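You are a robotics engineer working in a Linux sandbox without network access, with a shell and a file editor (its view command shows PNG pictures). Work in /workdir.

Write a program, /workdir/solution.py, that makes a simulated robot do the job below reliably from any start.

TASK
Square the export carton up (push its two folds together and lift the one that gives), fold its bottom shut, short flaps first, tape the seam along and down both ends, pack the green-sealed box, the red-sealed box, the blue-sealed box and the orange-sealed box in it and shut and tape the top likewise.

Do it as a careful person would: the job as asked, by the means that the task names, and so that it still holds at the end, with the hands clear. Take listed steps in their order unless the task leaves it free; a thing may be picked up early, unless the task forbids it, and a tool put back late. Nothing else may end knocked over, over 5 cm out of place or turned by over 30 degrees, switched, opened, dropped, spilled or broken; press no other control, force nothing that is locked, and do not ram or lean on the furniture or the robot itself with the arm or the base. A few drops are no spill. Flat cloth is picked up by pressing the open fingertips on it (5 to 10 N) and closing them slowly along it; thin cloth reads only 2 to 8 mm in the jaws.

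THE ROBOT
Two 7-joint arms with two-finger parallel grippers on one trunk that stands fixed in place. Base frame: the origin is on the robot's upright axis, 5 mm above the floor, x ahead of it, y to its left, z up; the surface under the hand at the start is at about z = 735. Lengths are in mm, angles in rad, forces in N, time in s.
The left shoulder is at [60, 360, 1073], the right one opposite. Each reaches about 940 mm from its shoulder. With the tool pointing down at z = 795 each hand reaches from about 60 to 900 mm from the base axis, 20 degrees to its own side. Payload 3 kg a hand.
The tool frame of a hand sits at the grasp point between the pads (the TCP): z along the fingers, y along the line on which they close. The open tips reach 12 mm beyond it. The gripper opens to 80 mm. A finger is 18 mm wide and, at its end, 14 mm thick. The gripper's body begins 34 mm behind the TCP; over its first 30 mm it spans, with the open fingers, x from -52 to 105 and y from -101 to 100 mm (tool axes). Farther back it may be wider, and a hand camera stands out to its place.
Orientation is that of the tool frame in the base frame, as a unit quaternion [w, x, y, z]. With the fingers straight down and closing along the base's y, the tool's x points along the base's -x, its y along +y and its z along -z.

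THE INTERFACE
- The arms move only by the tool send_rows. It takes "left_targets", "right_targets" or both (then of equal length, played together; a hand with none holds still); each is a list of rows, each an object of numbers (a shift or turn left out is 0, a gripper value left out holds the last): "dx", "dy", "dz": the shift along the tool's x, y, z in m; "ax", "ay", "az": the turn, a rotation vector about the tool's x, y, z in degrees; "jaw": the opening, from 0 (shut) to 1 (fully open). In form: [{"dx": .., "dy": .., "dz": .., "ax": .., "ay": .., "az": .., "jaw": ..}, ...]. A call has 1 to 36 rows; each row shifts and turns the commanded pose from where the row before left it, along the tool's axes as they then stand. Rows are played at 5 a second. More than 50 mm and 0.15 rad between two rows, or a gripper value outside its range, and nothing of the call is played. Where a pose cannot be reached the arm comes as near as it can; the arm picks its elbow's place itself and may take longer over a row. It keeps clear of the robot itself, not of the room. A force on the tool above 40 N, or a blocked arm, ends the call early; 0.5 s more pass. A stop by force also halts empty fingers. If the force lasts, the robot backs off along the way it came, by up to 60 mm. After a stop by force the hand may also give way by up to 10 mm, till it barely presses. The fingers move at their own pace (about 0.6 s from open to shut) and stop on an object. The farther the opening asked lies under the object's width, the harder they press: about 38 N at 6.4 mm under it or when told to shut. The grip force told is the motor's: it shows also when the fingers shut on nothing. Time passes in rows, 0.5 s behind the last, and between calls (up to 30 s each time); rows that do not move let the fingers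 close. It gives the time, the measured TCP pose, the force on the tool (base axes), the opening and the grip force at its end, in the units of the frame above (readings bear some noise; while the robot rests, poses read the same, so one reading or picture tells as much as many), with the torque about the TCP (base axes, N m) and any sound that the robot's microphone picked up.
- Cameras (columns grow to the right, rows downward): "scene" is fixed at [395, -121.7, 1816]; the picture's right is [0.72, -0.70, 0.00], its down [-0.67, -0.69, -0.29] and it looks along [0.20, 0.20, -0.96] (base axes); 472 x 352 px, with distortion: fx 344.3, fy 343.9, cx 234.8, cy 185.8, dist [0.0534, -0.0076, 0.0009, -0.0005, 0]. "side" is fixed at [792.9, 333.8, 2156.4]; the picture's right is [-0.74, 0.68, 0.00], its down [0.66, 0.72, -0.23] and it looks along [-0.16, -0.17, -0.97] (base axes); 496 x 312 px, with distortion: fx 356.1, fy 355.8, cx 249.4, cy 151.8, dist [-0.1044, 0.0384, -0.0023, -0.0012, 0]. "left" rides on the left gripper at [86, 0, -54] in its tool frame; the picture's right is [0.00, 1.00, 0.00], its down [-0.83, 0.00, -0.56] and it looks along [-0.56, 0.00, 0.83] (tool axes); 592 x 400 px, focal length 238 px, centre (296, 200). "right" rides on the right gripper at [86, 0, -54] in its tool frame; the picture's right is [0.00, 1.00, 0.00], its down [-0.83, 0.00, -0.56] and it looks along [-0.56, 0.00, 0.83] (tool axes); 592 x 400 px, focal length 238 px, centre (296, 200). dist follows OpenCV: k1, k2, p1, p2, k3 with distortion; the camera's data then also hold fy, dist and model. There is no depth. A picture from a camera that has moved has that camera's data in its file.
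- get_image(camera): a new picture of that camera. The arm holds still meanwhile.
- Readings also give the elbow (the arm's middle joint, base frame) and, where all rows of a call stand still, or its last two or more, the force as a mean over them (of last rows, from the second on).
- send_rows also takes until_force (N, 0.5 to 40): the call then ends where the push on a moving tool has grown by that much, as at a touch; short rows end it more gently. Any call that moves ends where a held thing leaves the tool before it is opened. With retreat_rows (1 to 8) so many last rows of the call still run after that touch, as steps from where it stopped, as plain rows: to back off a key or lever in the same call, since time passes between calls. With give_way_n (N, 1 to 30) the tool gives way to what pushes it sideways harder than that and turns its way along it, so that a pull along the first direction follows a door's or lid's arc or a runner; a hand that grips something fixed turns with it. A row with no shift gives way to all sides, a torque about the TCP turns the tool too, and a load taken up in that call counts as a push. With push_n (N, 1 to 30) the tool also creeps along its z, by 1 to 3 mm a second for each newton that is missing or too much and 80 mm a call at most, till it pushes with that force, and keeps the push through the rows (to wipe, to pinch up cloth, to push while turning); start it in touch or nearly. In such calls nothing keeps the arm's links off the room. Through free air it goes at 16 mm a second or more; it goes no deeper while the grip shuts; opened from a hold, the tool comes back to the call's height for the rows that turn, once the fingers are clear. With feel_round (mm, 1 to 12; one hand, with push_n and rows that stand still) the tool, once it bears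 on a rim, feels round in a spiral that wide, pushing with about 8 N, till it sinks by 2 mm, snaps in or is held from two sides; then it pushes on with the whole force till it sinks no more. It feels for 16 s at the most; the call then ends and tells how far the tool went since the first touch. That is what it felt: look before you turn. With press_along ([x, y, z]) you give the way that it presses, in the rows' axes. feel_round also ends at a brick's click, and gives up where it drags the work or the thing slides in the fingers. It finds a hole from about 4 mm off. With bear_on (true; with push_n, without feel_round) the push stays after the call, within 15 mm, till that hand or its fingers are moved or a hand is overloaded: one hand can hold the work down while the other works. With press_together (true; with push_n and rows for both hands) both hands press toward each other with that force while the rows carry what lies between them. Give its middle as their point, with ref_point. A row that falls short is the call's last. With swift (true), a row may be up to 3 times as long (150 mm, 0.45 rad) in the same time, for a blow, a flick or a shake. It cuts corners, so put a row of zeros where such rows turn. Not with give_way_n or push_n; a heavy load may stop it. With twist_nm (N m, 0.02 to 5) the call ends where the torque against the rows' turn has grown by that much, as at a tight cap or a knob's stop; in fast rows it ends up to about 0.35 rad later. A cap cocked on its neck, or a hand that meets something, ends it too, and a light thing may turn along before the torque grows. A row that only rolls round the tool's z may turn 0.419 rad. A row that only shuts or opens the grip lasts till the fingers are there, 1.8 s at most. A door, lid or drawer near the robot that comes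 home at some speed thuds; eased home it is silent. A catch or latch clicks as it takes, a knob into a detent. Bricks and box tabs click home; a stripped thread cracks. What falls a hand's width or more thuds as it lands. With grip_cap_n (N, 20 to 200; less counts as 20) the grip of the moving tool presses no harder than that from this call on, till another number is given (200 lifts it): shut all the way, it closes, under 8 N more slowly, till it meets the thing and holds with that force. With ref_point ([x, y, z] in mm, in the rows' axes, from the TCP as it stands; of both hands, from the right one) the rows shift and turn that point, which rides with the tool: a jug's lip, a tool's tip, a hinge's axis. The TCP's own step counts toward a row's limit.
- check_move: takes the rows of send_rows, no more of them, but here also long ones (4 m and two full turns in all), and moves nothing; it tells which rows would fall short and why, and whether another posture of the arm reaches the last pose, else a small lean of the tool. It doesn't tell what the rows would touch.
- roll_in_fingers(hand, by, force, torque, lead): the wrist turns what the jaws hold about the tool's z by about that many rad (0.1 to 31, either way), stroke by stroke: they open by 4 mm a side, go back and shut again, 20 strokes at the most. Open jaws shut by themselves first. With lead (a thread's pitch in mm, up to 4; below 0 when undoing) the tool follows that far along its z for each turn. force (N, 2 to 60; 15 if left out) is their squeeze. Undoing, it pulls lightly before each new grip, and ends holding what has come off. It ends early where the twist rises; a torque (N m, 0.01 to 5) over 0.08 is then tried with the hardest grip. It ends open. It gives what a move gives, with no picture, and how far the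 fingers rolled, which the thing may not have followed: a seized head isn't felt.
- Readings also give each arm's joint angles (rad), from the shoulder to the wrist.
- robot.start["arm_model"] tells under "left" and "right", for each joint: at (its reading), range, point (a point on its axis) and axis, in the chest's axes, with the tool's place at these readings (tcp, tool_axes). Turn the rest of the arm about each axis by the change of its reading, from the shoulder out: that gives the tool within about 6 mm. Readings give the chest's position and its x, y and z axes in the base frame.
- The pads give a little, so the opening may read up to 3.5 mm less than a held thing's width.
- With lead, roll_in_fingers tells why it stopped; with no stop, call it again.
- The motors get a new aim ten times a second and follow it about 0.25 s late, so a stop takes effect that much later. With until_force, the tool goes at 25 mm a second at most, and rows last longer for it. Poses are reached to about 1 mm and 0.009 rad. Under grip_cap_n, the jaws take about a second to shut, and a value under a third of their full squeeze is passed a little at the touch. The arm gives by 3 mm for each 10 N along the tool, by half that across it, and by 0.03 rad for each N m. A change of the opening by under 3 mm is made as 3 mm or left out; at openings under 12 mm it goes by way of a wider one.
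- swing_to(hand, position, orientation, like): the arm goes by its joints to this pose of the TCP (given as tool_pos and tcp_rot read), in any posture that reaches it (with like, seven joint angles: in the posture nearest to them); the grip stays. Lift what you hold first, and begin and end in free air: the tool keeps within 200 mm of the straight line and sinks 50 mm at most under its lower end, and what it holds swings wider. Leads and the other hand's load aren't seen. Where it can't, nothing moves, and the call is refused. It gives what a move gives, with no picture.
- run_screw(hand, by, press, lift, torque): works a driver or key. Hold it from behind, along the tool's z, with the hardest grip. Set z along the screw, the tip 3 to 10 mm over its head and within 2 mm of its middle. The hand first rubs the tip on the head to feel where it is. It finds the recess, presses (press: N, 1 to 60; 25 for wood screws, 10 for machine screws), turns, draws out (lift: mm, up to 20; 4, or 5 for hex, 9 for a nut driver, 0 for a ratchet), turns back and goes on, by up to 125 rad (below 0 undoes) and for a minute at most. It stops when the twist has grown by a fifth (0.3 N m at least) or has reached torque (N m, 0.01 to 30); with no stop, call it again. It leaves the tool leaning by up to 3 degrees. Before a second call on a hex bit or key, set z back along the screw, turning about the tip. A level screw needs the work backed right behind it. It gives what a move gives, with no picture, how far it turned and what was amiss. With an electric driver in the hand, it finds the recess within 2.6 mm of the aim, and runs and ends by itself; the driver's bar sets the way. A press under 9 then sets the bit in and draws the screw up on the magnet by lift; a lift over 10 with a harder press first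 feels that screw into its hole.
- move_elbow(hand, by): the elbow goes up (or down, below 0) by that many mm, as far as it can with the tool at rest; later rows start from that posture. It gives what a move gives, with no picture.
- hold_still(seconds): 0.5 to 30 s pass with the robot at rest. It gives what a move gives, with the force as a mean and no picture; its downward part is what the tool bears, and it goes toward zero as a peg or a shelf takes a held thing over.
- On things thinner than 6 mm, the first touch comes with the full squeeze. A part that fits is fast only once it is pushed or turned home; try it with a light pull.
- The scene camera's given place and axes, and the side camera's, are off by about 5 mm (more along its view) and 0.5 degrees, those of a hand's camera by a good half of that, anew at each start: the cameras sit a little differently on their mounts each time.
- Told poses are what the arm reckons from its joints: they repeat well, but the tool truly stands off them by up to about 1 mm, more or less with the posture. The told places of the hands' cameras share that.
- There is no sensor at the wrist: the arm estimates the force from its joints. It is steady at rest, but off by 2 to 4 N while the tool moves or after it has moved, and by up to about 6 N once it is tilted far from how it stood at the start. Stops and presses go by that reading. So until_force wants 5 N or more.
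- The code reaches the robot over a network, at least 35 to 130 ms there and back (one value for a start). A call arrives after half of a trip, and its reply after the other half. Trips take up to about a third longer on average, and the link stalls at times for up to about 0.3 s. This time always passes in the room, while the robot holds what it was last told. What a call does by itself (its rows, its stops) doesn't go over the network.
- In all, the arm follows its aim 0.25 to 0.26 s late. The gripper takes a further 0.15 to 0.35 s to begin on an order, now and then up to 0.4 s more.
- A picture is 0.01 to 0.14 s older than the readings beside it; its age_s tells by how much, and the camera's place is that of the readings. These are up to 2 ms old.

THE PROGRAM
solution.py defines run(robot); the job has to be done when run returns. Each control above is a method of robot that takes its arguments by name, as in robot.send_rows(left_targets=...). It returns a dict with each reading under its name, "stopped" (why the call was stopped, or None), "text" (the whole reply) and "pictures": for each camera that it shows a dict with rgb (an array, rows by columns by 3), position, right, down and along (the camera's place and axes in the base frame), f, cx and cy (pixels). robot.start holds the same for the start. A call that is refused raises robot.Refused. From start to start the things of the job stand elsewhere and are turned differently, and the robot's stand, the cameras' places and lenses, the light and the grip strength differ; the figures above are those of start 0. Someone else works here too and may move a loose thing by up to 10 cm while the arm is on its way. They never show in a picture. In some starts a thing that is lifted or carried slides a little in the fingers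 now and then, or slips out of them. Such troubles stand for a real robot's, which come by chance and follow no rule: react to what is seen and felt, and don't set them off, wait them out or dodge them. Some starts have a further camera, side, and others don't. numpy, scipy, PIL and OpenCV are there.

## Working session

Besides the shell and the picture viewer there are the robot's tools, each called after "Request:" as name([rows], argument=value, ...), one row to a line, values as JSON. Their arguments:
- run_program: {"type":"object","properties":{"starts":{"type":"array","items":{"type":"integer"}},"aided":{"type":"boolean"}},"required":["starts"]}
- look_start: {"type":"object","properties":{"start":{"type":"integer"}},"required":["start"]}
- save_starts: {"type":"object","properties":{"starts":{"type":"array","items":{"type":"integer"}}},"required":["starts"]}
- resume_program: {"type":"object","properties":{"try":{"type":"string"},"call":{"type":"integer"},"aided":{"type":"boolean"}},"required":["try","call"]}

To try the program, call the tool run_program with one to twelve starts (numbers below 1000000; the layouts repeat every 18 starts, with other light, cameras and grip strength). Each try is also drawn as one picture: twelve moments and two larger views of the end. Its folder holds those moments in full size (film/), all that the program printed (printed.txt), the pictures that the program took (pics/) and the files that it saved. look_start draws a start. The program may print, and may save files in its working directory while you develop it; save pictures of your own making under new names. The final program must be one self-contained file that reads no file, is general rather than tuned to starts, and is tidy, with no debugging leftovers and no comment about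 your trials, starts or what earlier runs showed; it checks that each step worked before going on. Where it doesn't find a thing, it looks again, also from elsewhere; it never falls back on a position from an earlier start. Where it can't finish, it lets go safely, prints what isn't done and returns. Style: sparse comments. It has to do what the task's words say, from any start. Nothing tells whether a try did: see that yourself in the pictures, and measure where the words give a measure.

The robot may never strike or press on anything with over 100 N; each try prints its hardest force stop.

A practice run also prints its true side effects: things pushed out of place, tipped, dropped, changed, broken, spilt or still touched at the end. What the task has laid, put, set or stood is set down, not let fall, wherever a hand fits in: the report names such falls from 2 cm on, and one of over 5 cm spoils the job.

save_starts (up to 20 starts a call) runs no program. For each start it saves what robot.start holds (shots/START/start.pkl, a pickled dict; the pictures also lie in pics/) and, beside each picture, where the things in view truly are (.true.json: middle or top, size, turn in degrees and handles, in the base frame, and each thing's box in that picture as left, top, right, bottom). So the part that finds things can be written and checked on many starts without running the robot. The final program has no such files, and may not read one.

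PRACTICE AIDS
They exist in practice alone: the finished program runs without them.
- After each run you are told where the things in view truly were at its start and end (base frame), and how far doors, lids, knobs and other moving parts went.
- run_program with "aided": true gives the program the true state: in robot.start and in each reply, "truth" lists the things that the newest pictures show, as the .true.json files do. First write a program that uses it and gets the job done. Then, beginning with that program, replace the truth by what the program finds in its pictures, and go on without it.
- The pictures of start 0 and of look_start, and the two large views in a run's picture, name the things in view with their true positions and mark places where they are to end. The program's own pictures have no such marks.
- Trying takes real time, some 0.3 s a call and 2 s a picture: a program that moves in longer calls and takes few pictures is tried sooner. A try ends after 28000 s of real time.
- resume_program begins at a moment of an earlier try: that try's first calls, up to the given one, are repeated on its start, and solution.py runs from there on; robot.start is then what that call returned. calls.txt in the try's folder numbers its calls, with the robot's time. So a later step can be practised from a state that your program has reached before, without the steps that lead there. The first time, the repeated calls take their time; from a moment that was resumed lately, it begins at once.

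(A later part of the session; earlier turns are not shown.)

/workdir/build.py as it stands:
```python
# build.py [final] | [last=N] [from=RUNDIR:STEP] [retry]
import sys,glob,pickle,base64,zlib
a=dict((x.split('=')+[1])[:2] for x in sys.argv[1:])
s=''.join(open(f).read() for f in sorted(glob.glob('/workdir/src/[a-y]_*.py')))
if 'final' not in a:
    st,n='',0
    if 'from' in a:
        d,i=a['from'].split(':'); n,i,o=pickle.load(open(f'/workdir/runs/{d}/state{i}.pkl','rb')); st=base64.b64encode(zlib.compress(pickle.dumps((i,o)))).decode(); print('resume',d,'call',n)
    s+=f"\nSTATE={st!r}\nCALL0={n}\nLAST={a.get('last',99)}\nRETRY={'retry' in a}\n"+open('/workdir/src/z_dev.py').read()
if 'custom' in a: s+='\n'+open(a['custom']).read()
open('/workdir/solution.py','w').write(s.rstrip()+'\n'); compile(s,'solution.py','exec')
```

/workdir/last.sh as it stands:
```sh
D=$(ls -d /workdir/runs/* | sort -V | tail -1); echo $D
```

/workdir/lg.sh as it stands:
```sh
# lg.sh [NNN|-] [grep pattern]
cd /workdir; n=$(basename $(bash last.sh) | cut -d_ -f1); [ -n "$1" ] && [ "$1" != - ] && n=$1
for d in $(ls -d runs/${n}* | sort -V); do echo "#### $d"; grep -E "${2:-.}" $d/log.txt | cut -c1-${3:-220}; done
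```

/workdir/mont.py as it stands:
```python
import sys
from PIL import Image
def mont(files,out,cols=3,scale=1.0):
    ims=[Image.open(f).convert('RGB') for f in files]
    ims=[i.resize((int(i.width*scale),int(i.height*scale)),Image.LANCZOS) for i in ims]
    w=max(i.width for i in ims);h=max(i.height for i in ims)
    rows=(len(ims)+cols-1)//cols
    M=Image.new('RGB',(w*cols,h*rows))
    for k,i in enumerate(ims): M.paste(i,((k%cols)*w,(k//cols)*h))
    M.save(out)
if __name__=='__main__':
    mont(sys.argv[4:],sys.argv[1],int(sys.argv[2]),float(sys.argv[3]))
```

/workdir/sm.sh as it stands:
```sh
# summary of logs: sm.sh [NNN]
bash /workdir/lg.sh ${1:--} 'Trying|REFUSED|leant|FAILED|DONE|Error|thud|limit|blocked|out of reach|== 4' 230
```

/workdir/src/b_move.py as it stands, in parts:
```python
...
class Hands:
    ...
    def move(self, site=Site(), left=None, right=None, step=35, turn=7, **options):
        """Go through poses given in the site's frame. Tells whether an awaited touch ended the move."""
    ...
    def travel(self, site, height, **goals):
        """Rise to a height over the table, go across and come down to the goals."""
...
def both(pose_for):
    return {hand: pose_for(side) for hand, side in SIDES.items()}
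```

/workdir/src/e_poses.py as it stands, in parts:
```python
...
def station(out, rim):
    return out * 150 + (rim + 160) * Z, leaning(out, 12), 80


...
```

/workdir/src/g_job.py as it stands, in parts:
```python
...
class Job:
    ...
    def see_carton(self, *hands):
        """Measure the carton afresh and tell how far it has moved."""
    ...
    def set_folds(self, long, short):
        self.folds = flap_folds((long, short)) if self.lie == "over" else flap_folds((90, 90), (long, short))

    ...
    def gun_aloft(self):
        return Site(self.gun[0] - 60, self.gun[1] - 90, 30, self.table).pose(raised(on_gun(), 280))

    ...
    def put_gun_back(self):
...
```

Request:
run_program(starts=[2,3,4,7], aided=true)

```text
start 2: the program ran to its end; ended at 920 s after 423 calls; force stops 0; side effects: none; picture: runs/069_start2/film.png
truly, at the start (base frame, mm): green-sealed box middle [384.0, -212.0, 802.0], turned -74.0 degrees; export carton inside top [536.0, 274.0, 814.0], turned -86.0 degrees; red-sealed box middle [440.0, -198.0, 802.0], turned -74.0 degrees; blue-sealed box middle [495.0, -180.0, 802.0], turned -74.0 degrees; orange-sealed box middle [552.0, -166.0, 802.0], turned -74.0 degrees; ribbed foam stand middle [468.0, -188.0, 752.0], turned -74.0 degrees; export carton left wall middle [603.0, 308.0, 743.0], turned to 2.0 degrees (shut 90.0, open 0.0); export carton back wall middle [614.0, 129.0, 746.0], turned to 178.0 degrees (shut 90.0, open 0.0); export carton left bottom flap middle [494.0, 301.0, 743.0], turned to 0.0 degrees (shut 90.0, open 0.0); export carton left top flap middle [713.0, 315.0, 743.0], turned to 0.0 degrees (shut 90.0, open 0.0); export carton front bottom flap middle [492.0, 271.0, 737.0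], turned to 0.0 degrees (shut 90.0, open 0.0); export carton front top flap middle [719.0, 285.0, 737.0], turned to 0.0 degrees (shut 90.0, open 0.0); export carton back bottom flap middle [501.0, 122.0, 746.0], turned to 0.0 degrees (shut 90.0, open 0.0); export carton right wall middle [616.0, 98.0, 739.0], turned to 2.0 degrees (shut 90.0, open 0.0); export carton back top flap middle [728.0, 136.0, 746.0], turned to 0.0 degrees (shut 90.0, open 0.0); export carton right bottom flap middle [507.0, 92.0, 739.0], turned to -0.0 degrees (shut 90.0, open 0.0)
truly, at the end (base frame, mm): export carton middle [437.0, 35.0, 812.0], turned 162.0 degrees; green-sealed box middle [482.0, 162.0, 806.0], turned 162.0 degrees; export carton inside top [461.0, 108.0, 743.0], turned 162.0 degrees; red-sealed box middle [475.0, 139.0, 806.0], turned -18.0 degrees; blue-sealed box middle [466.0, 115.0, 806.0], turned -18.0 degrees; orange-sealed box middle [453.0, 71.0, 806.0], turned -18.0 degrees; export carton front top flap middle [449.0, 72.0, 888.0], turned to 90.3 degrees (shut 90.0, open 0.0); export carton right top flap middle [394.0, 130.0, 884.0], turned to 90.0 degrees (shut 90.0, open 0.0); export carton left top flap middle [525.0, 88.0, 884.0], turned to 90.0 degrees (shut 90.0, open 0.0); export carton back top flap middle [470.0, 146.0, 888.0], turned to 90.3 degrees (shut 90.0, open 0.0); export carton right wall middle [358.0, 141.0, 812.0], turned to 89.1 degrees (shut 90.0, open 0.0); export carton left wall middle [561.0, 77.0, 812.0], turned to 89.1 degrees (shut 90.0, open 0.0); export carton back wall middle [482.0, 182.0, 812.0], turned to 90.9 degrees (shut 90.0, open 0.0); red tape gun middle [576.0, 515.0, 764.0], turned -12.0 degrees; export carton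 front bottom flap middle [449.0, 72.0, 737.0], turned to 90.0 degrees (shut 90.0, open 0.0); ribbed foam stand middle [468.0, -188.0, 752.0], turned -74.0 degrees
truly, parts that move: export carton left wall turns from 90 (shut) to 0 (open) degrees: 2 at the start, 2 to 135 on the way, 89.1 at the end; export carton back wall turns from 90 (shut) to 0 (open) degrees: 178 at the start, 45 to 178 on the way, 90.9 at the end; export carton left bottom flap turns from 90 (shut) to 0 (open) degrees: 0 at the start, 0 to 143.8 on the way, 89.7 at the end; export carton left top flap turns from 90 (shut) to 0 (open) degrees: 0 at the start, 0 to 100.5 on the way, 90 at the end; export carton front bottom flap turns from 90 (shut) to 0 (open) degrees: 0 at the start, -91.5 to 90.3 on the way, 90 at the end; export carton front top flap turns from 90 (shut) to 0 (open) degrees: 0 at the start, -91.5 to 90.3 on the way, 90.3 at the end; export carton back bottom flap turns from 90 (shut) to 0 (open) degrees: 0 at the start, -91.1 to 90.3 on the way, 90 at the end; export carton right wall turns from 90 (shut) to 0 (open) degrees: 2 at the start, 2 to 89.3 on the way, 89.1 at the end

start 3: the program ran to its end; ended at 1273 s after 586 calls; force stops 0; side effects: ship gun on the floor; picture: runs/069_start3/film.png
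truly, at the start (base frame, mm): green-sealed box middle [678.0, -236.0, 815.0], turned -39.0 degrees; export carton inside top [626.0, 270.0, 827.0], turned -102.0 degrees; red-sealed box middle [716.0, -192.0, 815.0], turned -39.0 degrees; blue-sealed box middle [751.0, -146.0, 815.0], turned -39.0 degrees; orange-sealed box middle [789.0, -102.0, 815.0], turned -39.0 degrees; export carton front bottom flap middle [583.0, 279.0, 750.0], turned to 0.0 degrees (shut 90.0, open 0.0); export carton left bottom flap middle [593.0, 308.0, 757.0], turned to 0.0 degrees (shut 90.0, open 0.0); export carton back bottom flap middle [551.0, 133.0, 759.0], turned to 0.0 degrees (shut 90.0, open 0.0); export carton right bottom flap middle [548.0, 103.0, 753.0], turned to -0.0 degrees (shut 90.0, open 0.0); export carton left wall middle [700.0, 285.0, 757.0], turned to 2.0 degrees (shut 90.0, open 0.0); export carton back wall middle [662.0, 109.0, 759.0], turned to 178.0 degrees (shut 90.0, open 0.0); export carton right wall middle [656.0, 79.0, 753.0], turned to 2.0 degrees (shut 90.0, open 0.0); ribbed foam stand middle [732.0, -169.0, 765.0], turned -39.0 degrees; red tape gun middle [629.0, 495.0, 777.0], turned 15.0 degrees
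truly, at the end (base frame, mm): export carton middle [506.0, -47.0, 826.0], turned 172.0 degrees; green-sealed box middle [528.0, 86.0, 819.0], turned -7.0 degrees; export carton inside top [517.0, 29.0, 756.0], turned 172.0 degrees; red-sealed box middle [524.0, 61.0, 819.0], turned -7.0 degrees; blue-sealed box middle [523.0, 36.0, 819.0], turned -7.0 degrees; orange-sealed box middle [515.0, -6.0, 819.0], turned -8.0 degrees; export carton front top flap middle [510.0, -17.0, 925.0], turned to 52.2 degrees (shut 90.0, open 0.0); export carton left top flap middle [582.0, 19.0, 899.0], turned to 88.4 degrees (shut 90.0, open 0.0); export carton back top flap middle [519.0, 76.0, 925.0], turned to 52.3 degrees (shut 90.0, open 0.0); export carton right top flap middle [447.0, 39.0, 899.0], turned to 88.4 degrees (shut 90.0, open 0.0); export carton left wall middle [620.0, 15.0, 826.0], turned to 88.3 degrees (shut 90.0, open 0.0); export carton right wall middle [409.0, 43.0, 826.0], turned to 88.3 degrees (shut 90.0, open 0.0); export carton back wall middle [523.0, 105.0, 826.0], turned to 91.7 degrees (shut 90.0, open 0.0); export carton front bottom flap middle [511.0, -10.0, 750.0], turned to 90.0 degrees (shut 90.0, open 0.0); export carton left bottom flap middle [582.0, 19.0, 754.0], turned to 89.7 degrees (shut 90.0, open 0.0); ribbed foam stand middle [732.0, -169.0, 765.0], turned -39.0 degrees
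truly, parts that move: export carton front bottom flap turns from 90 (shut) to 0 (open) degrees: 0 at the start, -91.9 to 90.3 on the way, 90 at the end; export carton left bottom flap turns from 90 (shut) to 0 (open) degrees: 0 at the start, 0 to 140.9 on the way, 89.7 at the end; export carton back bottom flap turns from 90 (shut) to 0 (open) degrees: 0 at the start, -91.8 to 90.3 on the way, 90 at the end; export carton right bottom flap turns from 90 (shut) to 0 (open) degrees: -0 at the start, -0 to 144.5 on the way, 89.9 at the end; export carton left wall turns from 90 (shut) to 0 (open) degrees: 2 at the start, 2 to 135 on the way, 88.3 at the end; export carton back wall turns from 90 (shut) to 0 (open) degrees: 178 at the start, 45 to 178 on the way, 91.7 at the end; export carton right wall turns from 90 (shut) to 0 (open) degrees: 2 at the start, 2 to 88.3 on the way, 88.3 at the end; export carton back top flap turns from 90 (shut) to 0 (open) degrees: 0 at the start, -91 to 90.3 on the way, 52.3 at the end

start 4: the program ran to its end; ended at 528 s after 251 calls; force stops 1, the hardest at 40 N; side effects: none; picture: runs/069_start4/film.png
truly, at the start (base frame, mm): green-sealed box middle [700.0, -343.0, 810.0], turned 34.0 degrees; export carton inside top [524.0, 155.0, 821.0], turned -155.0 degrees; red-sealed box middle [670.0, -293.0, 810.0], turned 34.0 degrees; blue-sealed box middle [636.0, -246.0, 810.0], turned 34.0 degrees; orange-sealed box middle [606.0, -197.0, 810.0], turned 34.0 degrees; ribbed foam stand middle [652.0, -270.0, 760.0], turned 34.0 degrees; export carton left wall middle [581.0, 104.0, 751.0], turned to 2.0 degrees (shut 90.0, open 0.0); export carton left bottom flap middle [534.0, 204.0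, 751.0], turned to 0.0 degrees (shut 90.0, open 0.0); export carton back top flap middle [465.0, -75.0, 754.0], turned to 0.0 degrees (shut 90.0, open 0.0); export carton front bottom flap middle [505.0, 195.0, 745.0], turned to 0.0 degrees (shut 90.0, open 0.0); export carton right top flap middle [436.0, -84.0, 747.0], turned to -0.0 degrees (shut 90.0, open 0.0); export carton left top flap middle [627.0, 4.0, 751.0], turned to 0.0 degrees (shut 90.0, open 0.0); export carton front top flap middle [601.0, -12.0, 745.0], turned to 0.0 degrees (shut 90.0, open 0.0); export carton back wall middle [417.0, 29.0, 754.0], turned to 178.0 degrees (shut 90.0, open 0.0); export carton back bottom flap middle [369.0, 132.0, 754.0], turned to 0.0 degrees (shut 90.0, open 0.0)
truly, at the end (base frame, mm): export carton middle [420.0, -12.0, 894.0], turned -43.0 degrees; green-sealed box middle [700.0, -343.0, 810.0], turned 34.0 degrees; export carton inside top [473.0, 43.0, 964.0], turned -43.0 degrees; red-sealed box middle [670.0, -293.0, 810.0], turned 34.0 degrees; blue-sealed box middle [636.0, -246.0, 810.0], turned 34.0 degrees; orange-sealed box middle [606.0, -197.0, 810.0], turned 34.0 degrees; export carton front bottom flap middle [441.0, 10.0, 993.0], turned to 52.3 degrees (shut 90.0, open 0.0); export carton right bottom flap middle [523.0, -4.0, 968.0], turned to 87.4 degrees (shut 90.0, open 0.0); export carton back bottom flap middle [506.0, 77.0, 993.0], turned to 52.2 degrees (shut 90.0, open 0.0); export carton left bottom flap middle [423.0, 90.0, 968.0], turned to 87.4 degrees (shut 90.0, open 0.0); export carton right wall middle [551.0, -30.0, 894.0], turned to 89.6 degrees (shut 90.0, open 0.0); export carton left wall middle [396.0, 117.0, 894.0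], turned to 89.6 degrees (shut 90.0, open 0.0); export carton back wall middle [526.0, 99.0, 894.0], turned to 90.4 degrees (shut 90.0, open 0.0); export carton front top flap middle [421.0, -12.0, 781.0], turned to 1.5 degrees (shut 90.0, open 0.0); export carton right top flap middle [551.0, -30.0, 784.0], turned to -0.0 degrees (shut 90.0, open 0.0); export carton left top flap middle [396.0, 116.0, 784.0], turned to 1.4 degrees (shut 90.0, open 0.0)
truly, parts that move: export carton left wall turns from 90 (shut) to 0 (open) degrees: 2 at the start, 2 to 135 on the way, 89.6 at the end; export carton left bottom flap turns from 90 (shut) to 0 (open) degrees: 0 at the start, 0 to 141.1 on the way, 87.4 at the end; export carton back top flap turns from 90 (shut) to 0 (open) degrees: 0 at the start, 0 to 1.8 on the way, 1.3 at the end; export carton front bottom flap turns from 90 (shut) to 0 (open) degrees: 0 at the start, -91.6 to 90.3 on the way, 52.3 at the end; export carton right top flap turns from 90 (shut) to 0 (open) degrees: -0 at the start, -0 to -0 on the way, -0 at the end; export carton left top flap turns from 90 (shut) to 0 (open) degrees: 0 at the start, 0 to 1.4 on the way, 1.4 at the end; export carton front top flap turns from 90 (shut) to 0 (open) degrees: 0 at the start, 0 to 5.5 on the way, 1.5 at the end; export carton back wall turns from 90 (shut) to 0 (open) degrees: 178 at the start, 45 to 178 on the way, 90.4 at the end

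start 7: the program ran to its end; ended at 163 s after 100 calls; force stops 0; side effects: none; picture: runs/069_start7/film.png
truly, at the start (base frame, mm): green-sealed box middle [684.0, -241.0, 815.0], turned 103.0 degrees; export carton inside top [646.0, 157.0, 826.0], turned 166.0 degrees; red-sealed box middle [627.0, -252.0, 815.0], turned 103.0 degrees; blue-sealed box middle [571.0, -267.0, 815.0], turned 103.0 degrees; orange-sealed box middle [514.0, -277.0, 815.0], turned 103.0 degrees; export carton back wall middle [484.0, 127.0, 759.0], turned to 178.0 degrees (shut 90.0, open 0.0); export carton back bottom flap middle [512.0, 237.0, 759.0], turned to 0.0 degrees (shut 90.0, open 0.0); export carton back top flap middle [456.0, 17.0, 759.0], turned to 0.0 degrees (shut 90.0, open 0.0); export carton right top flap middle [427.0, 28.0, 752.0], turned to -0.0 degrees (shut 90.0, open 0.0); export carton left wall middle [658.0, 83.0, 756.0], turned to 2.0 degrees (shut 90.0, open 0.0); export carton front bottom flap middle [657.0, 200.0, 750.0], turned to 0.0 degrees (shut 90.0, open 0.0); export carton left bottom flap middle [685.0, 189.0, 756.0], turned to 0.0 degrees (shut 90.0, open 0.0); export carton front top flap middle [601.0, -20.0, 750.0], turned to 0.0 degrees (shut 90.0, open 0.0); export carton left top flap middle [631.0, -24.0, 756.0], turned to 0.0 degrees (shut 90.0, open 0.0); red tape gun middle [573.0, 388.0, 777.0], turned 17.0 degrees; ribbed foam stand middle [599.0, -260.0, 765.0], turned 103.0 degrees
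truly, at the end (base frame, mm): green-sealed box middle [684.0, -241.0, 815.0], turned 103.0 degrees; export carton inside top [390.0, 154.0, 826.0], turned -139.0 degrees; red-sealed box middle [627.0, -252.0, 815.0], turned 103.0 degrees; blue-sealed box middle [571.0, -267.0, 815.0], turned 103.0 degrees; orange-sealed box middle [514.0, -277.0, 815.0], turned 103.0 degrees; export carton back wall middle [323.0, 3.0, 759.0], turned to 178.0 degrees (shut 90.0, open 0.0); export carton back bottom flap middle [248.0, 88.0, 759.0], turned to 0.0 degrees (shut 90.0, open 0.0); export carton right wall middle [301.0, -17.0, 752.0], turned to 2.0 degrees (shut 90.0, open 0.0); export carton back top flap middle [399.0, -83.0, 759.0], turned to 0.0 degrees (shut 90.0, open 0.0); export carton left wall middle [459.0, 122.0, 756.0], turned to 2.0 degrees (shut 90.0, open 0.0); export carton right top flap middle [373.0, -100.0, 752.0], turned to -0.0 degrees (shut 90.0, open 0.0); export carton front bottom flap middle [361.0, 187.0, 750.0], turned to 0.0 degrees (shut 90.0, open 0.0); export carton front top flap middle [511.0, 16.0, 750.0], turned to -0.0 degrees (shut 90.0, open 0.0); export carton left bottom flap middle [386.0, 204.0, 756.0], turned to 0.4 degrees (shut 90.0, open 0.0); export carton left top flap middle [531.0, 39.0, 756.0], turned to 0.4 degrees (shut 90.0, open 0.0); ribbed foam stand middle [599.0, -260.0, 765.0], turned 103.0 degrees
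truly, parts that move: export carton back wall turns from 90 (shut) to 0 (open) degrees: 178 at the start, 178 to 178 on the way, 178 at the end; export carton back bottom flap turns from 90 (shut) to 0 (open) degrees: 0 at the start, 0 to 0 on the way, 0 at the end; export carton back top flap turns from 90 (shut) to 0 (open) degrees: 0 at the start, 0 to 0 on the way, 0 at the end; export carton right top flap turns from 90 (shut) to 0 (open) degrees: -0 at the start, -0 to -0 on the way, -0 at the end; export carton left wall turns from 90 (shut) to 0 (open) degrees: 2 at the start, 2 to 2 on the way, 2 at the end; export carton front bottom flap turns from 90 (shut) to 0 (open) degrees: 0 at the start, 0 to 0 on the way, 0 at the end; export carton left bottom flap turns from 90 (shut) to 0 (open) degrees: 0 at the start, 0 to 0.4 on the way, 0.4 at the end; export carton front top flap turns from 90 (shut) to 0 (open) degrees: 0 at the start, 0 to 0 on the way, -0 at the end
```

```bash
cd /workdir && bash sm.sh | cut -c1-200; bash lg.sh - WALL 90 | head -30
```

```text
#### runs/069_start2
== 4 square the carton up call 42 t 54.3 [465. 120. -24.]
DONE t 919.8
#### runs/069_start3
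== 4 square the carton up call 42 t 58.0 [510.  40. -12.]
Trying to square the carton up: the fold slipped off the finger
Trying to square the carton up: the fold slipped off the finger
Trying to tape the bottom: the tape did not go on in one piece
  554 lay_tape l F[3 1 1] w0.0 T0.23 c[1 -1 1] yaw-2 53 80 89  heard: thud stopped in row 15 (left hand): the held thing left the tool
Trying to tape the top: stopped in row 15 (left hand): the held thing left the tool; the commanded pose is now the measured one
  555 back_off l F[2 0 1] w19.9  heard: thud
Trying to tape the top: the tape gun is not in view
Trying to tape the top: the tape gun is not in view
Trying to tape the top: the tape gun is not in view
FAILED tape the top
#### runs/069_start4
== 4 square the carton up call 42 t 58.5 [450.  40. -28.]
  213 lay_tape l F[-4 1 1] w23.0 T-0.00 c[-11 -7 2] yaw2 87 88 in[-16 -3 9]  stopped in row 10 (left hand): the force on the tool passed its limit at 40 N (the readings are from after the stop)
Trying to tape the bottom: stopped in row 10 (left hand): the force on the tool passed its limit at 40 N (the readings are from after the stop); the commanded pose is now the measured one
  219 stations swing l F[-1 0 1] w43.0  heard: thud
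Trying to tape the bottom: the tape gun is not in view
Trying to tape the bottom: the tape gun is not in view
Trying to tape the bottom: the tape gun is not in view
FAILED tape the bottom
#### runs/069_start7
* see_box ? KeyError('orange')
Trying to find the boxes: the orange-sealed box is not in view
== 4 square the carton up call 50 t 70.4 [450.  40. -28.]
Trying to square the carton up: the carton does not look as it should (match 0.26)
  89 swing_to REFUSED ['press_on_carton', 'close_in'] it found no way there; nothing moved
  97 overview WALL[-42 19 398] l F[0 -1 -2] w0.0 Q[-67 44 123 141 -38 71 48]  the left upper arm leant on something, up to 15 N stopped in row 11 (left hand): the arm was blocked (upper arm on somethi
Trying to square the carton up: stopped in row 11 (left hand): the arm was blocked (upper arm on something outside); the commanded pose is now the measured one
  98 back_off WALL[-44 18 400] l F[0 -1 -2] w0.0 Q[-67 45 125 139 -37 75 48]  the left upper arm leant on something, up to 61 N stopped in row 3 (left hand): the arm was blocked (upper arm on somethin
  99 overview WALL[-44 18 401] l F[0 -2 -2] w0.0 Q[-67 45 127 137 -36 77 48]  left hand out of reach, approached as far as the arm can: row 1 (row 1: the arm would meet the other arm; short by 14.0 mm
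Trying to square the carton up: stopped in row 2 (left hand): the arm was blocked (upper arm on something outside); the commanded pose is now the measured one
  100 overview WALL[-44 18 401] l F[0 -2 -2] w0.0 Q[-67 45 127 137 -36 77 48]  left hand out of reach, approached as far as the arm can: row 1 (row 1: the arm would meet the other arm; short by 14.0 m
Trying to square the carton up: the left hand fell short of its pose
FAILED square the carton up
#### runs/069_start2
  165 take_gun WALL[171 136 100] l F[1 -1 -1] w49.4 
  166 take_gun WALL[171 136 100] l F[2 -1 0] w22.1 
  211 put_gun_back WALL[170 135 100] l F[0 -3 -5] w22.1 
  212 put_gun_back WALL[170 135 99] l F[0 -2 -2] w49.9 
  375 take_gun WALL[170 135 100] l F[0 -1 -1] w49.9 
  376 take_gun WALL[170 135 100] l F[-1 -3 2] w22.1 
  420 put_gun_back WALL[171 136 100] l F[0 -3 0] w22.1 
  421 put_gun_back WALL[170 135 100] l F[0 -3 0] w49.9 
#### runs/069_start3
  227 lay_tape WALL[103 142 342] l F[4 1 -3] w22.1 T0.12 c[-1 -3 1] yaw0  in[0 0 0] gun[-1
  230 lay_tape WALL[102 139 342] l F[-1 2 -4] w22.3 T0.78 c[-1 -3 1] yaw0  in[-1 1 0] gun[
  231 lay_tape WALL[95 131 340] l F[-2 1 -6] w22.5 T0.66 c[-1 -3 1] yaw0  in[-1 2 0] gun[-
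  232 lay_tape WALL[100 135 342] l F[3 0 -4] w22.1 T-0.16 c[-1 -3 1] yaw0  in[0 0 0] gun[-
  233 lay_tape WALL[104 139 342] l F[2 0 -4] w22.1 T-0.09 c[-1 -3 1] yaw0  in[0 0 0] gun[-
  328 lay_tape WALL[71 74 213] l F[3 0 -4] w22.1 T-0.04 c[-1 -1 1] yaw2  in[-2 0 0] gun[-1
  330 lay_tape WALL[71 74 212] r F[-2 -1 -1] w80.0 c[-1 -1 1] yaw2  in[-1 0 1] gun[-135 12
  331 lay_tape WALL[71 74 212] r F[-3 0 11] w79.8 c[0 0 1] yaw2  in[-2 0 1] gun[-136 126 2
  332 lay_tape WALL[69 105 338] l F[3 0 -2] w22.1 T-0.09 c[0 0 1] yaw2  in[-1 0 0] gun[-13
  333 lay_tape WALL[76 113 341] l F[-1 1 -4] w22.1 T0.43 c[0 0 1] yaw2  in[-1 1 0] gun[-12
  334 lay_tape WALL[77 113 341] l F[-3 0 -4] w22.1 T0.61 c[0 0 1] yaw2  in[-2 1 0] gun[-12
  335 lay_tape WALL[67 103 338] l F[-1 1 -4] w22.3 T0.78 c[0 0 2] yaw2  in[-1 1 0] gun[-12
  336 lay_tape WALL[57 91 334] l F[0 -1 -4] w22.3 T0.55 c[0 -1 1] yaw2  in[-2 1 0] gun[-12
  337 lay_tape WALL[62 96 337] l F[3 0 -4] w22.1 T-0.04 c[0 0 1] yaw2  in[0 -1 0] gun[-102
  338 lay_tape WALL[69 104 340] l F[2 0 -3] w22.1 T0.01 c[0 0 1] yaw2  in[0 0 0] gun[-101 
  339 lay_tape WALL[72 107 341] l F[1 0 -3] w22.1 T-0.02 c[0 0 1] yaw2  in[-1 0 0] gun[-99
  340 lay_tape WALL[76 112 342] l F[2 1 4] w22.1 T-0.21 c[0 0 1] yaw2  in[-1 0 1] gun[-93 
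  341 lay_tape WALL[91 127 348] l F[1 0 6] w22.1 T-0.43 c[0 0 1] yaw2  in[-1 0 0] gun[-81 
#### runs/069_start4
  175 lay_tape WALL[103 118 229] l F[-2 2 -3] w22.0 T0.03 c[0 -4 2] yaw1  in[-1 0 -8] gun[
```

```bash
cd /workdir && sed -n '/== 4/,/== 5/p' runs/069_start3/log.txt | grep -E "open_carton|Trying|see_carton" | grep -v swing | cut -c1-130 | head -50; echo; sed -n '/== 9/,/== 10/p' runs/069_start3/log.txt | sed 's/ lay_tape//; s/WALL\[[^]]*\]//; s/ Q\[[^]]*\]//' | awk 'NR>12 && NR<62' | cut -c1-130
```

```text
* see_carton p14 m0.99 [ 678.5  182.7 -102.2    2.2    0. ] [0 0 0 0 0 0 0 0] err [-0.9  0.1  0. ] th2 z6.2 
* see_carton p16 m0.95 [ 678.2  182.6 -102.2    1.9    0. ] [0 0 0 0 0 0 0 0] err [-0.7 -0.1  0.1] th2 z6.4 
* see_carton p18 m1.00 [ 554.3  182.5 -102.9    2.     0. ] [0 0 0 0 0 0 0 0] err [-0.7  0.7  0.1] th2 z6.4 
  63 open_carton l F[1 -1 0] w80.0 r F[1 -1 0] w60.1 th2
* see_carton p20 m0.99 [ 553.2  182.4 -102.8    2.3    0. ] [0 0 0 0 0 0 0 0] err [-0.4 -0.2  0.2] th2 z6.4 
  66 open_carton l F[0 -1 1] w80.0 r F[1 -1 0] w60.1 th2
  67 open_carton l F[0 0 1] w80.0 r F[0 -1 0] w60.1 th2
  68 open_carton l F[8 34 1] w80.0 r F[-8 -34 3] w65.9 th2
  69 open_carton l F[3 9 -2] w80.0 r F[-3 -7 5] w60.9 th63
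  70 open_carton l F[0 -1 0] w80.0 r F[-1 -1 0] w59.6 th18
  71 open_carton r F[2 -1 0] w55.6 th17
  72 open_carton l F[3 9 2] w80.0 th17
  73 open_carton l F[2 0 0] w80.0 r F[1 0 -2] w50.2 th17
Trying to square the carton up: the fold slipped off the finger
* see_carton p22 m0.97 [ 549.5  168.  -102.8   17.3    0. ] [0 0 0 0 0 0 0 0] err [-0.9 -0.   0.1] th17 z26.2 
  83 open_carton l F[1 -1 1] w80.0 r F[0 -1 1] w60.1 th17
* see_carton p24 m0.99 [ 548.7  167.6 -102.6   17.6    0. ] [0 0 0 0 0 0 0 0] err [-0.3 -0.6  0.2] th17 z26.1 
  86 open_carton l F[0 0 1] w80.0 r F[-1 -1 -1] w60.1 th14
  87 open_carton l F[1 0 2] w80.0 r F[-1 0 1] w60.1 th12
  88 open_carton l F[4 12 0] w80.0 r F[0 -6 8] w60.7 th11
  89 open_carton l F[2 2 0] w80.0 r F[0 -2 0] w60.1 th16
  90 open_carton l F[0 -2 0] w80.0 r F[-1 0 0] w60.1 th16
  91 open_carton r F[0 -1 4] w55.6 th2
  92 open_carton l F[1 2 1] w80.0 th2
  93 open_carton l F[1 1 0] w80.0 r F[0 -2 -2] w50.0 th6
Trying to square the carton up: the fold slipped off the finger
* see_carton p26 m1.00 [ 536.3  116.9 -102.1    6.     0. ] [0 0 0 0 0 0 0 0] err [-0.4  0.7  0.2] th6 z11.8 
* see_carton p28 m0.94 [ 535.7  116.7 -102.2    5.6    0. ] [0 0 0 0 0 0 0 0] err [-0.1  0.1  0.2] th6 z11.8 
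* see_carton p30 m0.99 [ 561.2  160.9 -102.3    5.2    0. ] [0 0 0 0 0 0 0 0] err [-0.5  0.3  0.2] th5 z10.8 
  116 open_carton l F[1 0 0] w79.8 r F[0 -1 0] w59.8 th5
* see_carton p32 m0.99 [ 560.9  160.9 -102.2    5.5    0. ] [0 0 0 0 0 0 0 0] err [-0.3  0.   0.2] th5 z10.8 
  119 open_carton l F[1 -1 1] w79.8 r F[0 -1 2] w59.8 th5
  120 open_carton l F[1 -1 1] w79.8 r F[1 -3 0] w59.8 th5
  121 open_carton l F[8 34 0] w80.0 r F[-7 -34 2] w65.5 th4
  122 open_carton l F[1 4 -2] w80.0 r F[-1 -5 0] w61.9 th64
  123 open_carton l F[1 -2 0] w79.8 r F[0 0 1] w59.6 th18
  124 open_carton r F[1 -1 -1] w55.6 th14
  125 open_carton l F[2 19 0] w80.0 th14
  126 open_carton l F[3 14 -2] w80.0 r F[0 -16 1] w55.2 th24
  127 open_carton l F[2 1 0] w79.8 r F[2 -1 -3] w28.1 th29 stopped in row 32 (right hand): the held thing left the tool
  128 open_carton l F[1 0 0] w79.8 r F[1 -1 2] w9.2 th2
  129 open_carton l F[1 0 0] w79.8 r F[-1 -1 0] w8.2 th2

  220 take_gun l F[0 0 2] w22.1 
  221 take_gun l F[0 -1 -4] w22.1 c[-1 -1 1] yaw0 49 50 89 89 in[-1 -1 0] 
  222 tape swing l F[1 0 -3] w22.1 T0.43 c[-1 -1 1] yaw0 49 50 89 89 in[-1 -1 0] 
  223 l F[4 1 -3] w22.1 T-0.01 c[-1 -2 1] yaw0 49 50 89 89 in[0 0 0] gun[-135 126 23] st90 
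* see_carton p52 m0.97 [510.3  35.   -8.1  87.8   0. ] [45 80 50 80 1 0 0 1] err [ 0.   4.8 -0.1] th87 z151.6 bb49 fb50 lb89 rb89
  225 r F[-2 -1 1] w80.0 c[-1 -1 1] yaw0 49 50 89 89 in[0 0 -1] gun[-135 125 23] st90 
  226 r F[1 0 13] w79.4 c[-1 -3 1] yaw0  in[-1 0 -1] gun[-135 125 24] st90 
  227  l F[4 1 -3] w22.1 T0.12 c[-1 -3 1] yaw0  in[0 0 0] gun[-129 0 -67] st97 
  228 l F[-2 1 -2] w22.1 T0.58 c[-1 -3 1] yaw0  in[0 1 -1] gun[-123 -1 -70] st97  heard: rip
  229 l F[-4 1 -4] w22.3 T0.71 c[-1 -3 1] yaw0  in[0 1 0] gun[-124 0 -70] st95 
  230  l F[-1 2 -4] w22.3 T0.78 c[-1 -3 1] yaw0  in[-1 1 0] gun[-122 1 -42] st95 
  231  l F[-2 1 -6] w22.5 T0.66 c[-1 -3 1] yaw0  in[-1 2 0] gun[-122 1 -12] st95  heard: rip, rip
  232  l F[3 0 -4] w22.1 T-0.16 c[-1 -3 1] yaw0  in[0 0 0] gun[-100 1 13] st97  heard: rip
  233  l F[2 0 -4] w22.1 T-0.09 c[-1 -3 1] yaw0  in[0 0 0] gun[-100 1 12] st95 
  234 l F[2 0 6] w22.1 T-0.32 c[-1 -3 1] yaw0  in[1 0 0] gun[-97 1 11] st95 
  235 l F[2 0 4] w22.1 T-0.32 c[-1 -3 1] yaw0  in[1 0 0] gun[-92 1 11] st94 
  236 l F[1 1 6] w22.1 T-0.22 c[-1 -3 1] yaw0  in[0 0 0] gun[-81 1 11] st92  heard: rip
  237 l F[2 0 5] w22.1 T-0.10 c[-1 -3 1] yaw0  in[1 0 0] gun[-64 1 11] st88  heard: rip
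  238 r F[2 -1 0] w80.0 c[0 -4 1] yaw0  in[1 0 0] gun[-64 1 11] st88 
  239 r F[0 0 13] w80.0 c[0 -3 1] yaw0  in[0 0 -1] gun[-64 1 11] st88 
  240 l F[1 1 4] w22.1 T-0.05 c[-1 -3 1] yaw0  in[0 1 0] gun[-56 2 11] st86  heard: rip
  241 l F[1 -1 7] w22.1 T0.01 c[-1 -3 1] yaw0  in[1 0 0] gun[-33 1 11] st80  heard: rip
  242 l F[0 1 8] w22.1 T0.15 c[-1 -3 1] yaw0  in[1 0 0] gun[-14 1 11] st72  heard: rip
  243 l F[1 0 4] w22.1 T0.10 c[-1 -3 1] yaw0  in[1 0 0] gun[10 2 11] st67  heard: rip
  244 l F[1 0 5] w22.1 T0.48 c[-1 -3 1] yaw0  in[0 0 -1] gun[32 1 11] st60  heard: rip, rip
  245 l F[1 0 4] w21.8 T0.54 c[-1 -3 1] yaw0  in[0 0 0] gun[52 1 11] st54  heard: rip
  246 l F[2 1 4] w21.8 T0.59 c[-1 -3 1] yaw0  in[1 0 0] gun[75 1 11] st47  heard: rip
  247 l F[2 1 4] w21.8 T0.26 c[-1 -3 1] yaw0  in[1 0 0] gun[96 1 12] st41  heard: rip
  248 l F[1 0 5] w21.8 T0.51 c[-1 -3 1] yaw0  in[1 0 0] gun[104 1 11] st41 
  249 l F[2 0 4] w21.8 T0.50 c[-1 -3 1] yaw0  in[1 0 0] gun[106 1 11] st41 
  250 l F[5 -1 0] w22.1 T-0.70 c[-1 -3 1] yaw0  in[1 0 0] gun[116 2 4] st43 
  251 l F[7 0 1] w21.8 T-0.45 c[-1 -3 1] yaw0  in[1 0 0] gun[115 1 3] st43 
  252 l F[7 -2 6] w21.8 T-0.26 c[-1 -3 1] yaw0  in[1 0 0] gun[116 1 3] st42 
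  253 l F[3 0 -3] w22.1 T-0.48 c[-1 -3 1] yaw0  in[1 0 -1] gun[119 0 -2] st43 
  254 l F[5 -2 -1] w22.1 T-0.61 c[-1 -3 1] yaw0  in[0 0 0] gun[121 1 -5] st42 
  255 l F[5 0 -1] w22.1 T-0.63 c[-1 -3 1] yaw0  in[0 0 0] gun[121 0 -10] st42 
  256 l F[5 0 -3] w22.1 T-0.70 c[-1 -3 1] yaw0  in[1 0 0] gun[121 1 -14] st42 
  257 l F[3 0 -2] w22.1 T-0.48 c[-1 -3 1] yaw0  in[0 0 0] gun[121 0 -29] st42 
  258 l F[5 0 -2] w22.1 T-0.71 c[-1 -3 1] yaw0  in[1 0 -1] gun[120 0 -51] st42 
  259 l F[5 0 -2] w22.1 T-0.75 c[-1 -3 1] yaw0  in[0 0 -1] gun[120 0 -76] st42 
  260 l F[2 0 -2] w22.1 T-0.28 c[-1 -3 1] yaw0  in[0 0 0] gun[160 0 -68] st50 
  261 l F[3 0 -4] w22.1 T-0.25 r F[1 -1 -2] w80.0 c[-1 -3 1] yaw0  in[1 0 0] gun[-2 125 19] st89  heard: snap
  262 l F[5 0 -3] w22.1 T-0.08 c[-1 -3 1] yaw0  in[1 0 0] gun[-135 126 20] st90 
* see_carton p53 m0.93 [510.5  33.1  -7.8  87.4   0. ] [90 90 90 90 1 1 0 1] err [0.4 4.2 0.1] th87 z151.6 
  264 r F[-1 -1 0] w80.0 c[-1 -3 1] yaw0  in[1 0 0] gun[-135 126 20] st90 
  265 r F[-2 -1 14] w79.8 c[0 -2 1] yaw0  in[1 0 0] gun[-135 126 20] st90 
  266 l F[3 0 -3] w22.1 T0.02 c[0 -2 1] yaw0  in[1 0 0] gun[-127 0 -70] st97 
  267 l F[-2 2 -3] w22.1 T0.63 c[0 -2 1] yaw0  in[1 1 0] gun[-123 0 -72] st97  heard: rip
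  268 l F[-4 2 -3] w22.1 T0.70 c[0 -2 1] yaw0  in[1 1 0] gun[-123 0 -72] st96 
```

```bash
cd /workdir && grep -E "^  (54[89]|55[0-5]) " runs/069_start3/log.txt | cut -c1-170; grep -E "^55[1-4] " runs/069_start3/q.txt | cut -c1-110; echo; grep -E "^  (17[0-9]|21[0-4]) " runs/069_start4/log.txt | sed 's/ lay_tape//; s/WALL\[[^]]*\]//' | cut -c1-150; cat > dev/c1.py <<'E'
def custom(job):
    h=job.hands; h.loaded={'left'}; job.gun=job.gun_home
    h.move(left=job.gun_aloft(),step=25,turn=5); job.put_gun_back(); job.set_folds(90,90)
    h.travel(job.site,job.rim+130,**both(lambda side: station(-side*X,job.rim-30)))
    job.see_carton()
E
python3 build.py from=069_start3:9 custom=dev/c1.py
```

```text
  548 lay_tape l F[1 -1 4] w21.6 T-0.39 c[-1 -1 1] yaw-1  in[-2 0 -29] gun[-95 -29 11] st94 
  549 lay_tape l F[1 1 7] w21.6 T-0.33 c[-1 -1 1] yaw-1  in[-1 1 -29] gun[-81 -29 11] st92 
  550 lay_tape l F[1 -1 5] w21.6 T-0.20 c[-1 -1 1] yaw-1  in[-2 0 -30] gun[-65 -30 11] st88 
  551 lay_tape r F[2 1 -2] w80.0 c[-1 -1 1] yaw-1 53 in[-2 -1 -30] gun[-63 -29 12] st89 
  552 lay_tape r F[0 -3 15] w79.6 c[-1 -1 1] yaw-1 53 in[-2 0 -29] gun[-65 -30 11] st88 
  553 lay_tape l F[-1 0 9] w21.8 T0.26 c[-1 -1 1] yaw-1 53 in[-3 2 -28] gun[-65 -28 11] st84 
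  554 lay_tape l F[3 1 1] w0.0 T0.23 c[1 -1 1] yaw-2 53 80 89  heard: thud stopped in row 15 (left hand): the held thing left the tool
  555 back_off l F[2 0 1] w19.9  heard: thud
551 send_rows lay_tape 1222.8 [33 -15 -10 147 87 66 -127][65 374 1399][421 40 1095] [21 8 11 135 80 33 -121][1
552 send_rows lay_tape 1224.8 [33 -15 -10 147 87 66 -127][66 374 1399][421 40 1096] [21 11 11 134 84 32 -126][
553 send_rows lay_tape 1226.6 [33 -12 -11 144 86 67 -125][80 365 1399][437 38 1096] [21 11 11 134 84 32 -126][
554 send_rows lay_tape 1230.8 [32 -4 -12 135 84 71 -118][119 344 1394][479 32 1095] [21 10 11 134 84 32 -126][

  170 tape swing l F[1 0 -2] w22.0 T0.24 c[0 0 2] yaw0 50 50 88 88 in[-1 -1 -8] 
  171 l F[-1 0 -3] w22.0 T-0.05 c[0 0 2] yaw0 50 50 88 88 in[-1 0 -8] gun[-136 117 24] st90 
  173 r F[-2 0 0] w79.8 c[0 0 2] yaw0 50 50 88 88 in[-1 0 -8] gun[-135 117 24] st90 
  174 r F[1 0 12] w78.9 c[0 -4 2] yaw1  in[-1 0 -8] gun[-135 117 24] st90 
  175  l F[-2 2 -3] w22.0 T0.03 c[0 -4 2] yaw1  in[-1 0 -8] gun[-128 -7 -66] st97 
  176 l F[-6 3 -3] w22.0 T0.67 c[0 -4 2] yaw1  in[-1 0 -9] gun[-122 -9 -69] st97 
  177 l F[-6 3 -4] w22.1 T0.73 c[0 -4 2] yaw1  in[-2 1 -9] gun[-122 -9 -68] st96 
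  178  l F[-4 2 -5] w22.3 T0.78 c[0 -4 2] yaw1  in[-1 1 -9] gun[-122 -8 -40] st96 
  179  l F[-4 2 -4] w22.3 T0.65 c[0 -4 2] yaw1  in[-1 1 -8] gun[-122 -8 -9] st95 
  211 r F[0 0 0] w79.8 c[-12 -3 2] yaw1 50 53 87 87 in[-1 0 -5] gun[-95 144 22] st89 
  212 r F[-1 1 14] w78.9 c[-11 -6 2] yaw1  in[-1 0 -4] gun[-96 145 22] st89 
  213 l F[-4 1 1] w23.0 T-0.00 c[-11 -7 2] yaw2 87 88 in[-16 -3 9]  stopped in row 10 (left hand): the force on the tool passed its limit at 40 N (the
  214 feel_down l F[-4 2 -2] w23.0  stopped in row 3 (left hand): touch
resume 069_start3 call 207
```

Request:
resume_program(try="069_start3", call=261, aided=true)

```text
start 3: the program ran to its end; ended at 582 s after 3 calls; force stops 1, the hardest at 40 N; side effects: ship gun is still touched; picture: runs/070_start3/film.png
truly, at the start (base frame, mm): green-sealed box middle [678.0, -236.0, 815.0], turned -39.0 degrees; export carton inside top [626.0, 270.0, 827.0], turned -102.0 degrees; red-sealed box middle [716.0, -192.0, 815.0], turned -39.0 degrees; blue-sealed box middle [751.0, -146.0, 815.0], turned -39.0 degrees; orange-sealed box middle [789.0, -102.0, 815.0], turned -39.0 degrees; export carton front bottom flap middle [583.0, 279.0, 750.0], turned to 0.0 degrees (shut 90.0, open 0.0); export carton left bottom flap middle [593.0, 308.0, 757.0], turned to 0.0 degrees (shut 90.0, open 0.0); export carton back bottom flap middle [551.0, 133.0, 759.0], turned to 0.0 degrees (shut 90.0, open 0.0); export carton right bottom flap middle [548.0, 103.0, 753.0], turned to -0.0 degrees (shut 90.0, open 0.0); export carton left wall middle [700.0, 285.0, 757.0], turned to 2.0 degrees (shut 90.0, open 0.0); export carton back wall middle [662.0, 109.0, 759.0],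 turned to 178.0 degrees (shut 90.0, open 0.0); export carton right wall middle [656.0, 79.0, 753.0], turned to 2.0 degrees (shut 90.0, open 0.0); ribbed foam stand middle [732.0, -169.0, 765.0], turned -39.0 degrees; red tape gun middle [629.0, 495.0, 777.0], turned 15.0 degrees
truly, at the end (base frame, mm): export carton middle [496.0, -47.0, 900.0], turned -8.0 degrees; green-sealed box middle [678.0, -236.0, 815.0], turned -39.0 degrees; export carton inside top [506.0, 29.0, 969.0], turned -8.0 degrees; red-sealed box middle [716.0, -192.0, 815.0], turned -39.0 degrees; blue-sealed box middle [751.0, -146.0, 815.0], turned -39.0 degrees; orange-sealed box middle [789.0, -102.0, 815.0], turned -39.0 degrees; red tape gun middle [631.0, 496.0, 777.0], turned 15.0 degrees; export carton front bottom flap middle [501.0, -9.0, 975.0], turned to 90.3 degrees (shut 90.0, open 0.0); export carton left bottom flap middle [441.0, 37.0, 972.0], turned to 90.0 degrees (shut 90.0, open 0.0); export carton right bottom flap middle [578.0, 21.0, 972.0], turned to 90.0 degrees (shut 90.0, open 0.0); export carton back bottom flap middle [518.0, 67.0, 975.0], turned to 90.3 degrees (shut 90.0, open 0.0); export carton left wall middle [404.0, 44.0, 900.0], turned to 87.4 degrees (shut 90.0, open 0.0); export carton right wall middle [615.0, 14.0, 900.0], turned to 87.4 degrees (shut 90.0, open 0.0); export carton back wall middle [523.0, 105.0, 900.0], turned to 92.6 degrees (shut 90.0, open 0.0); export carton front top flap middle [496.0, -45.0, 786.0], turned to 1.9 degrees (shut 90.0, open 0.0); export carton back top flap middle [523.0, 104.0, 786.0], turned to 1.0 degrees (shut 90.0, open 0.0)
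truly, parts that move: export carton front bottom flap turns from 90 (shut) to 0 (open) degrees: 0 at the start, -91.9 to 90.3 on the way, 90.3 at the end; export carton left bottom flap turns from 90 (shut) to 0 (open) degrees: 0 at the start, 0 to 140.9 on the way, 90 at the end; export carton back bottom flap turns from 90 (shut) to 0 (open) degrees: 0 at the start, -91.8 to 90.3 on the way, 90.3 at the end; export carton right bottom flap turns from 90 (shut) to 0 (open) degrees: -0 at the start, -0 to 144.5 on the way, 90 at the end; export carton left wall turns from 90 (shut) to 0 (open) degrees: 2 at the start, 2 to 135 on the way, 87.4 at the end; export carton back wall turns from 90 (shut) to 0 (open) degrees: 178 at the start, 45 to 178 on the way, 92.6 at the end; export carton right wall turns from 90 (shut) to 0 (open) degrees: 2 at the start, 2 to 135 on the way, 87.4 at the end; export carton back top flap turns from 90 (shut) to 0 (open) degrees: 0 at the start, 0 to 1.6 on the way, 1 at the end
```

```bash
cd /workdir && bash lg.sh - 'see_|Error|stop|WALL|Trace'; D=$(bash last.sh); python3 mont.py v/a.png 2 1.4 $(ls $D/pics/*.png | tail -2)
```

```text
#### runs/070_start3
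  210 put_gun_back l F[-2 0 3] w21.8  stopped in row 13 (left hand): the force on the tool passed its limit at 40 N (the readings are from after the stop)
Traceback (most recent call last):
<run_path>.Trouble: stopped in row 13 (left hand): the force on the tool passed its limit at 40 N (the readings are from after the stop); the commanded pose is now the measured onels: cannot access '/workdir/runs/070_start3/pics/*.png': No such file or directory
Traceback (most recent call last):
  File "/workdir/mont.py", line 12, in <module>
    mont(sys.argv[4:],sys.argv[1],int(sys.argv[2]),float(sys.argv[3]))
    ~~~~^^^^^^^^^^^^^^^^^^^^^^^^^^^^^^^^^^^^^^^^^^^^^^^^^^^^^^^^^^^^^^
  File "/workdir/mont.py", line 6, in mont
    w=max(i.width for i in ims);h=max(i.height for i in ims)
ValueError: max() iterable argument is empty
```

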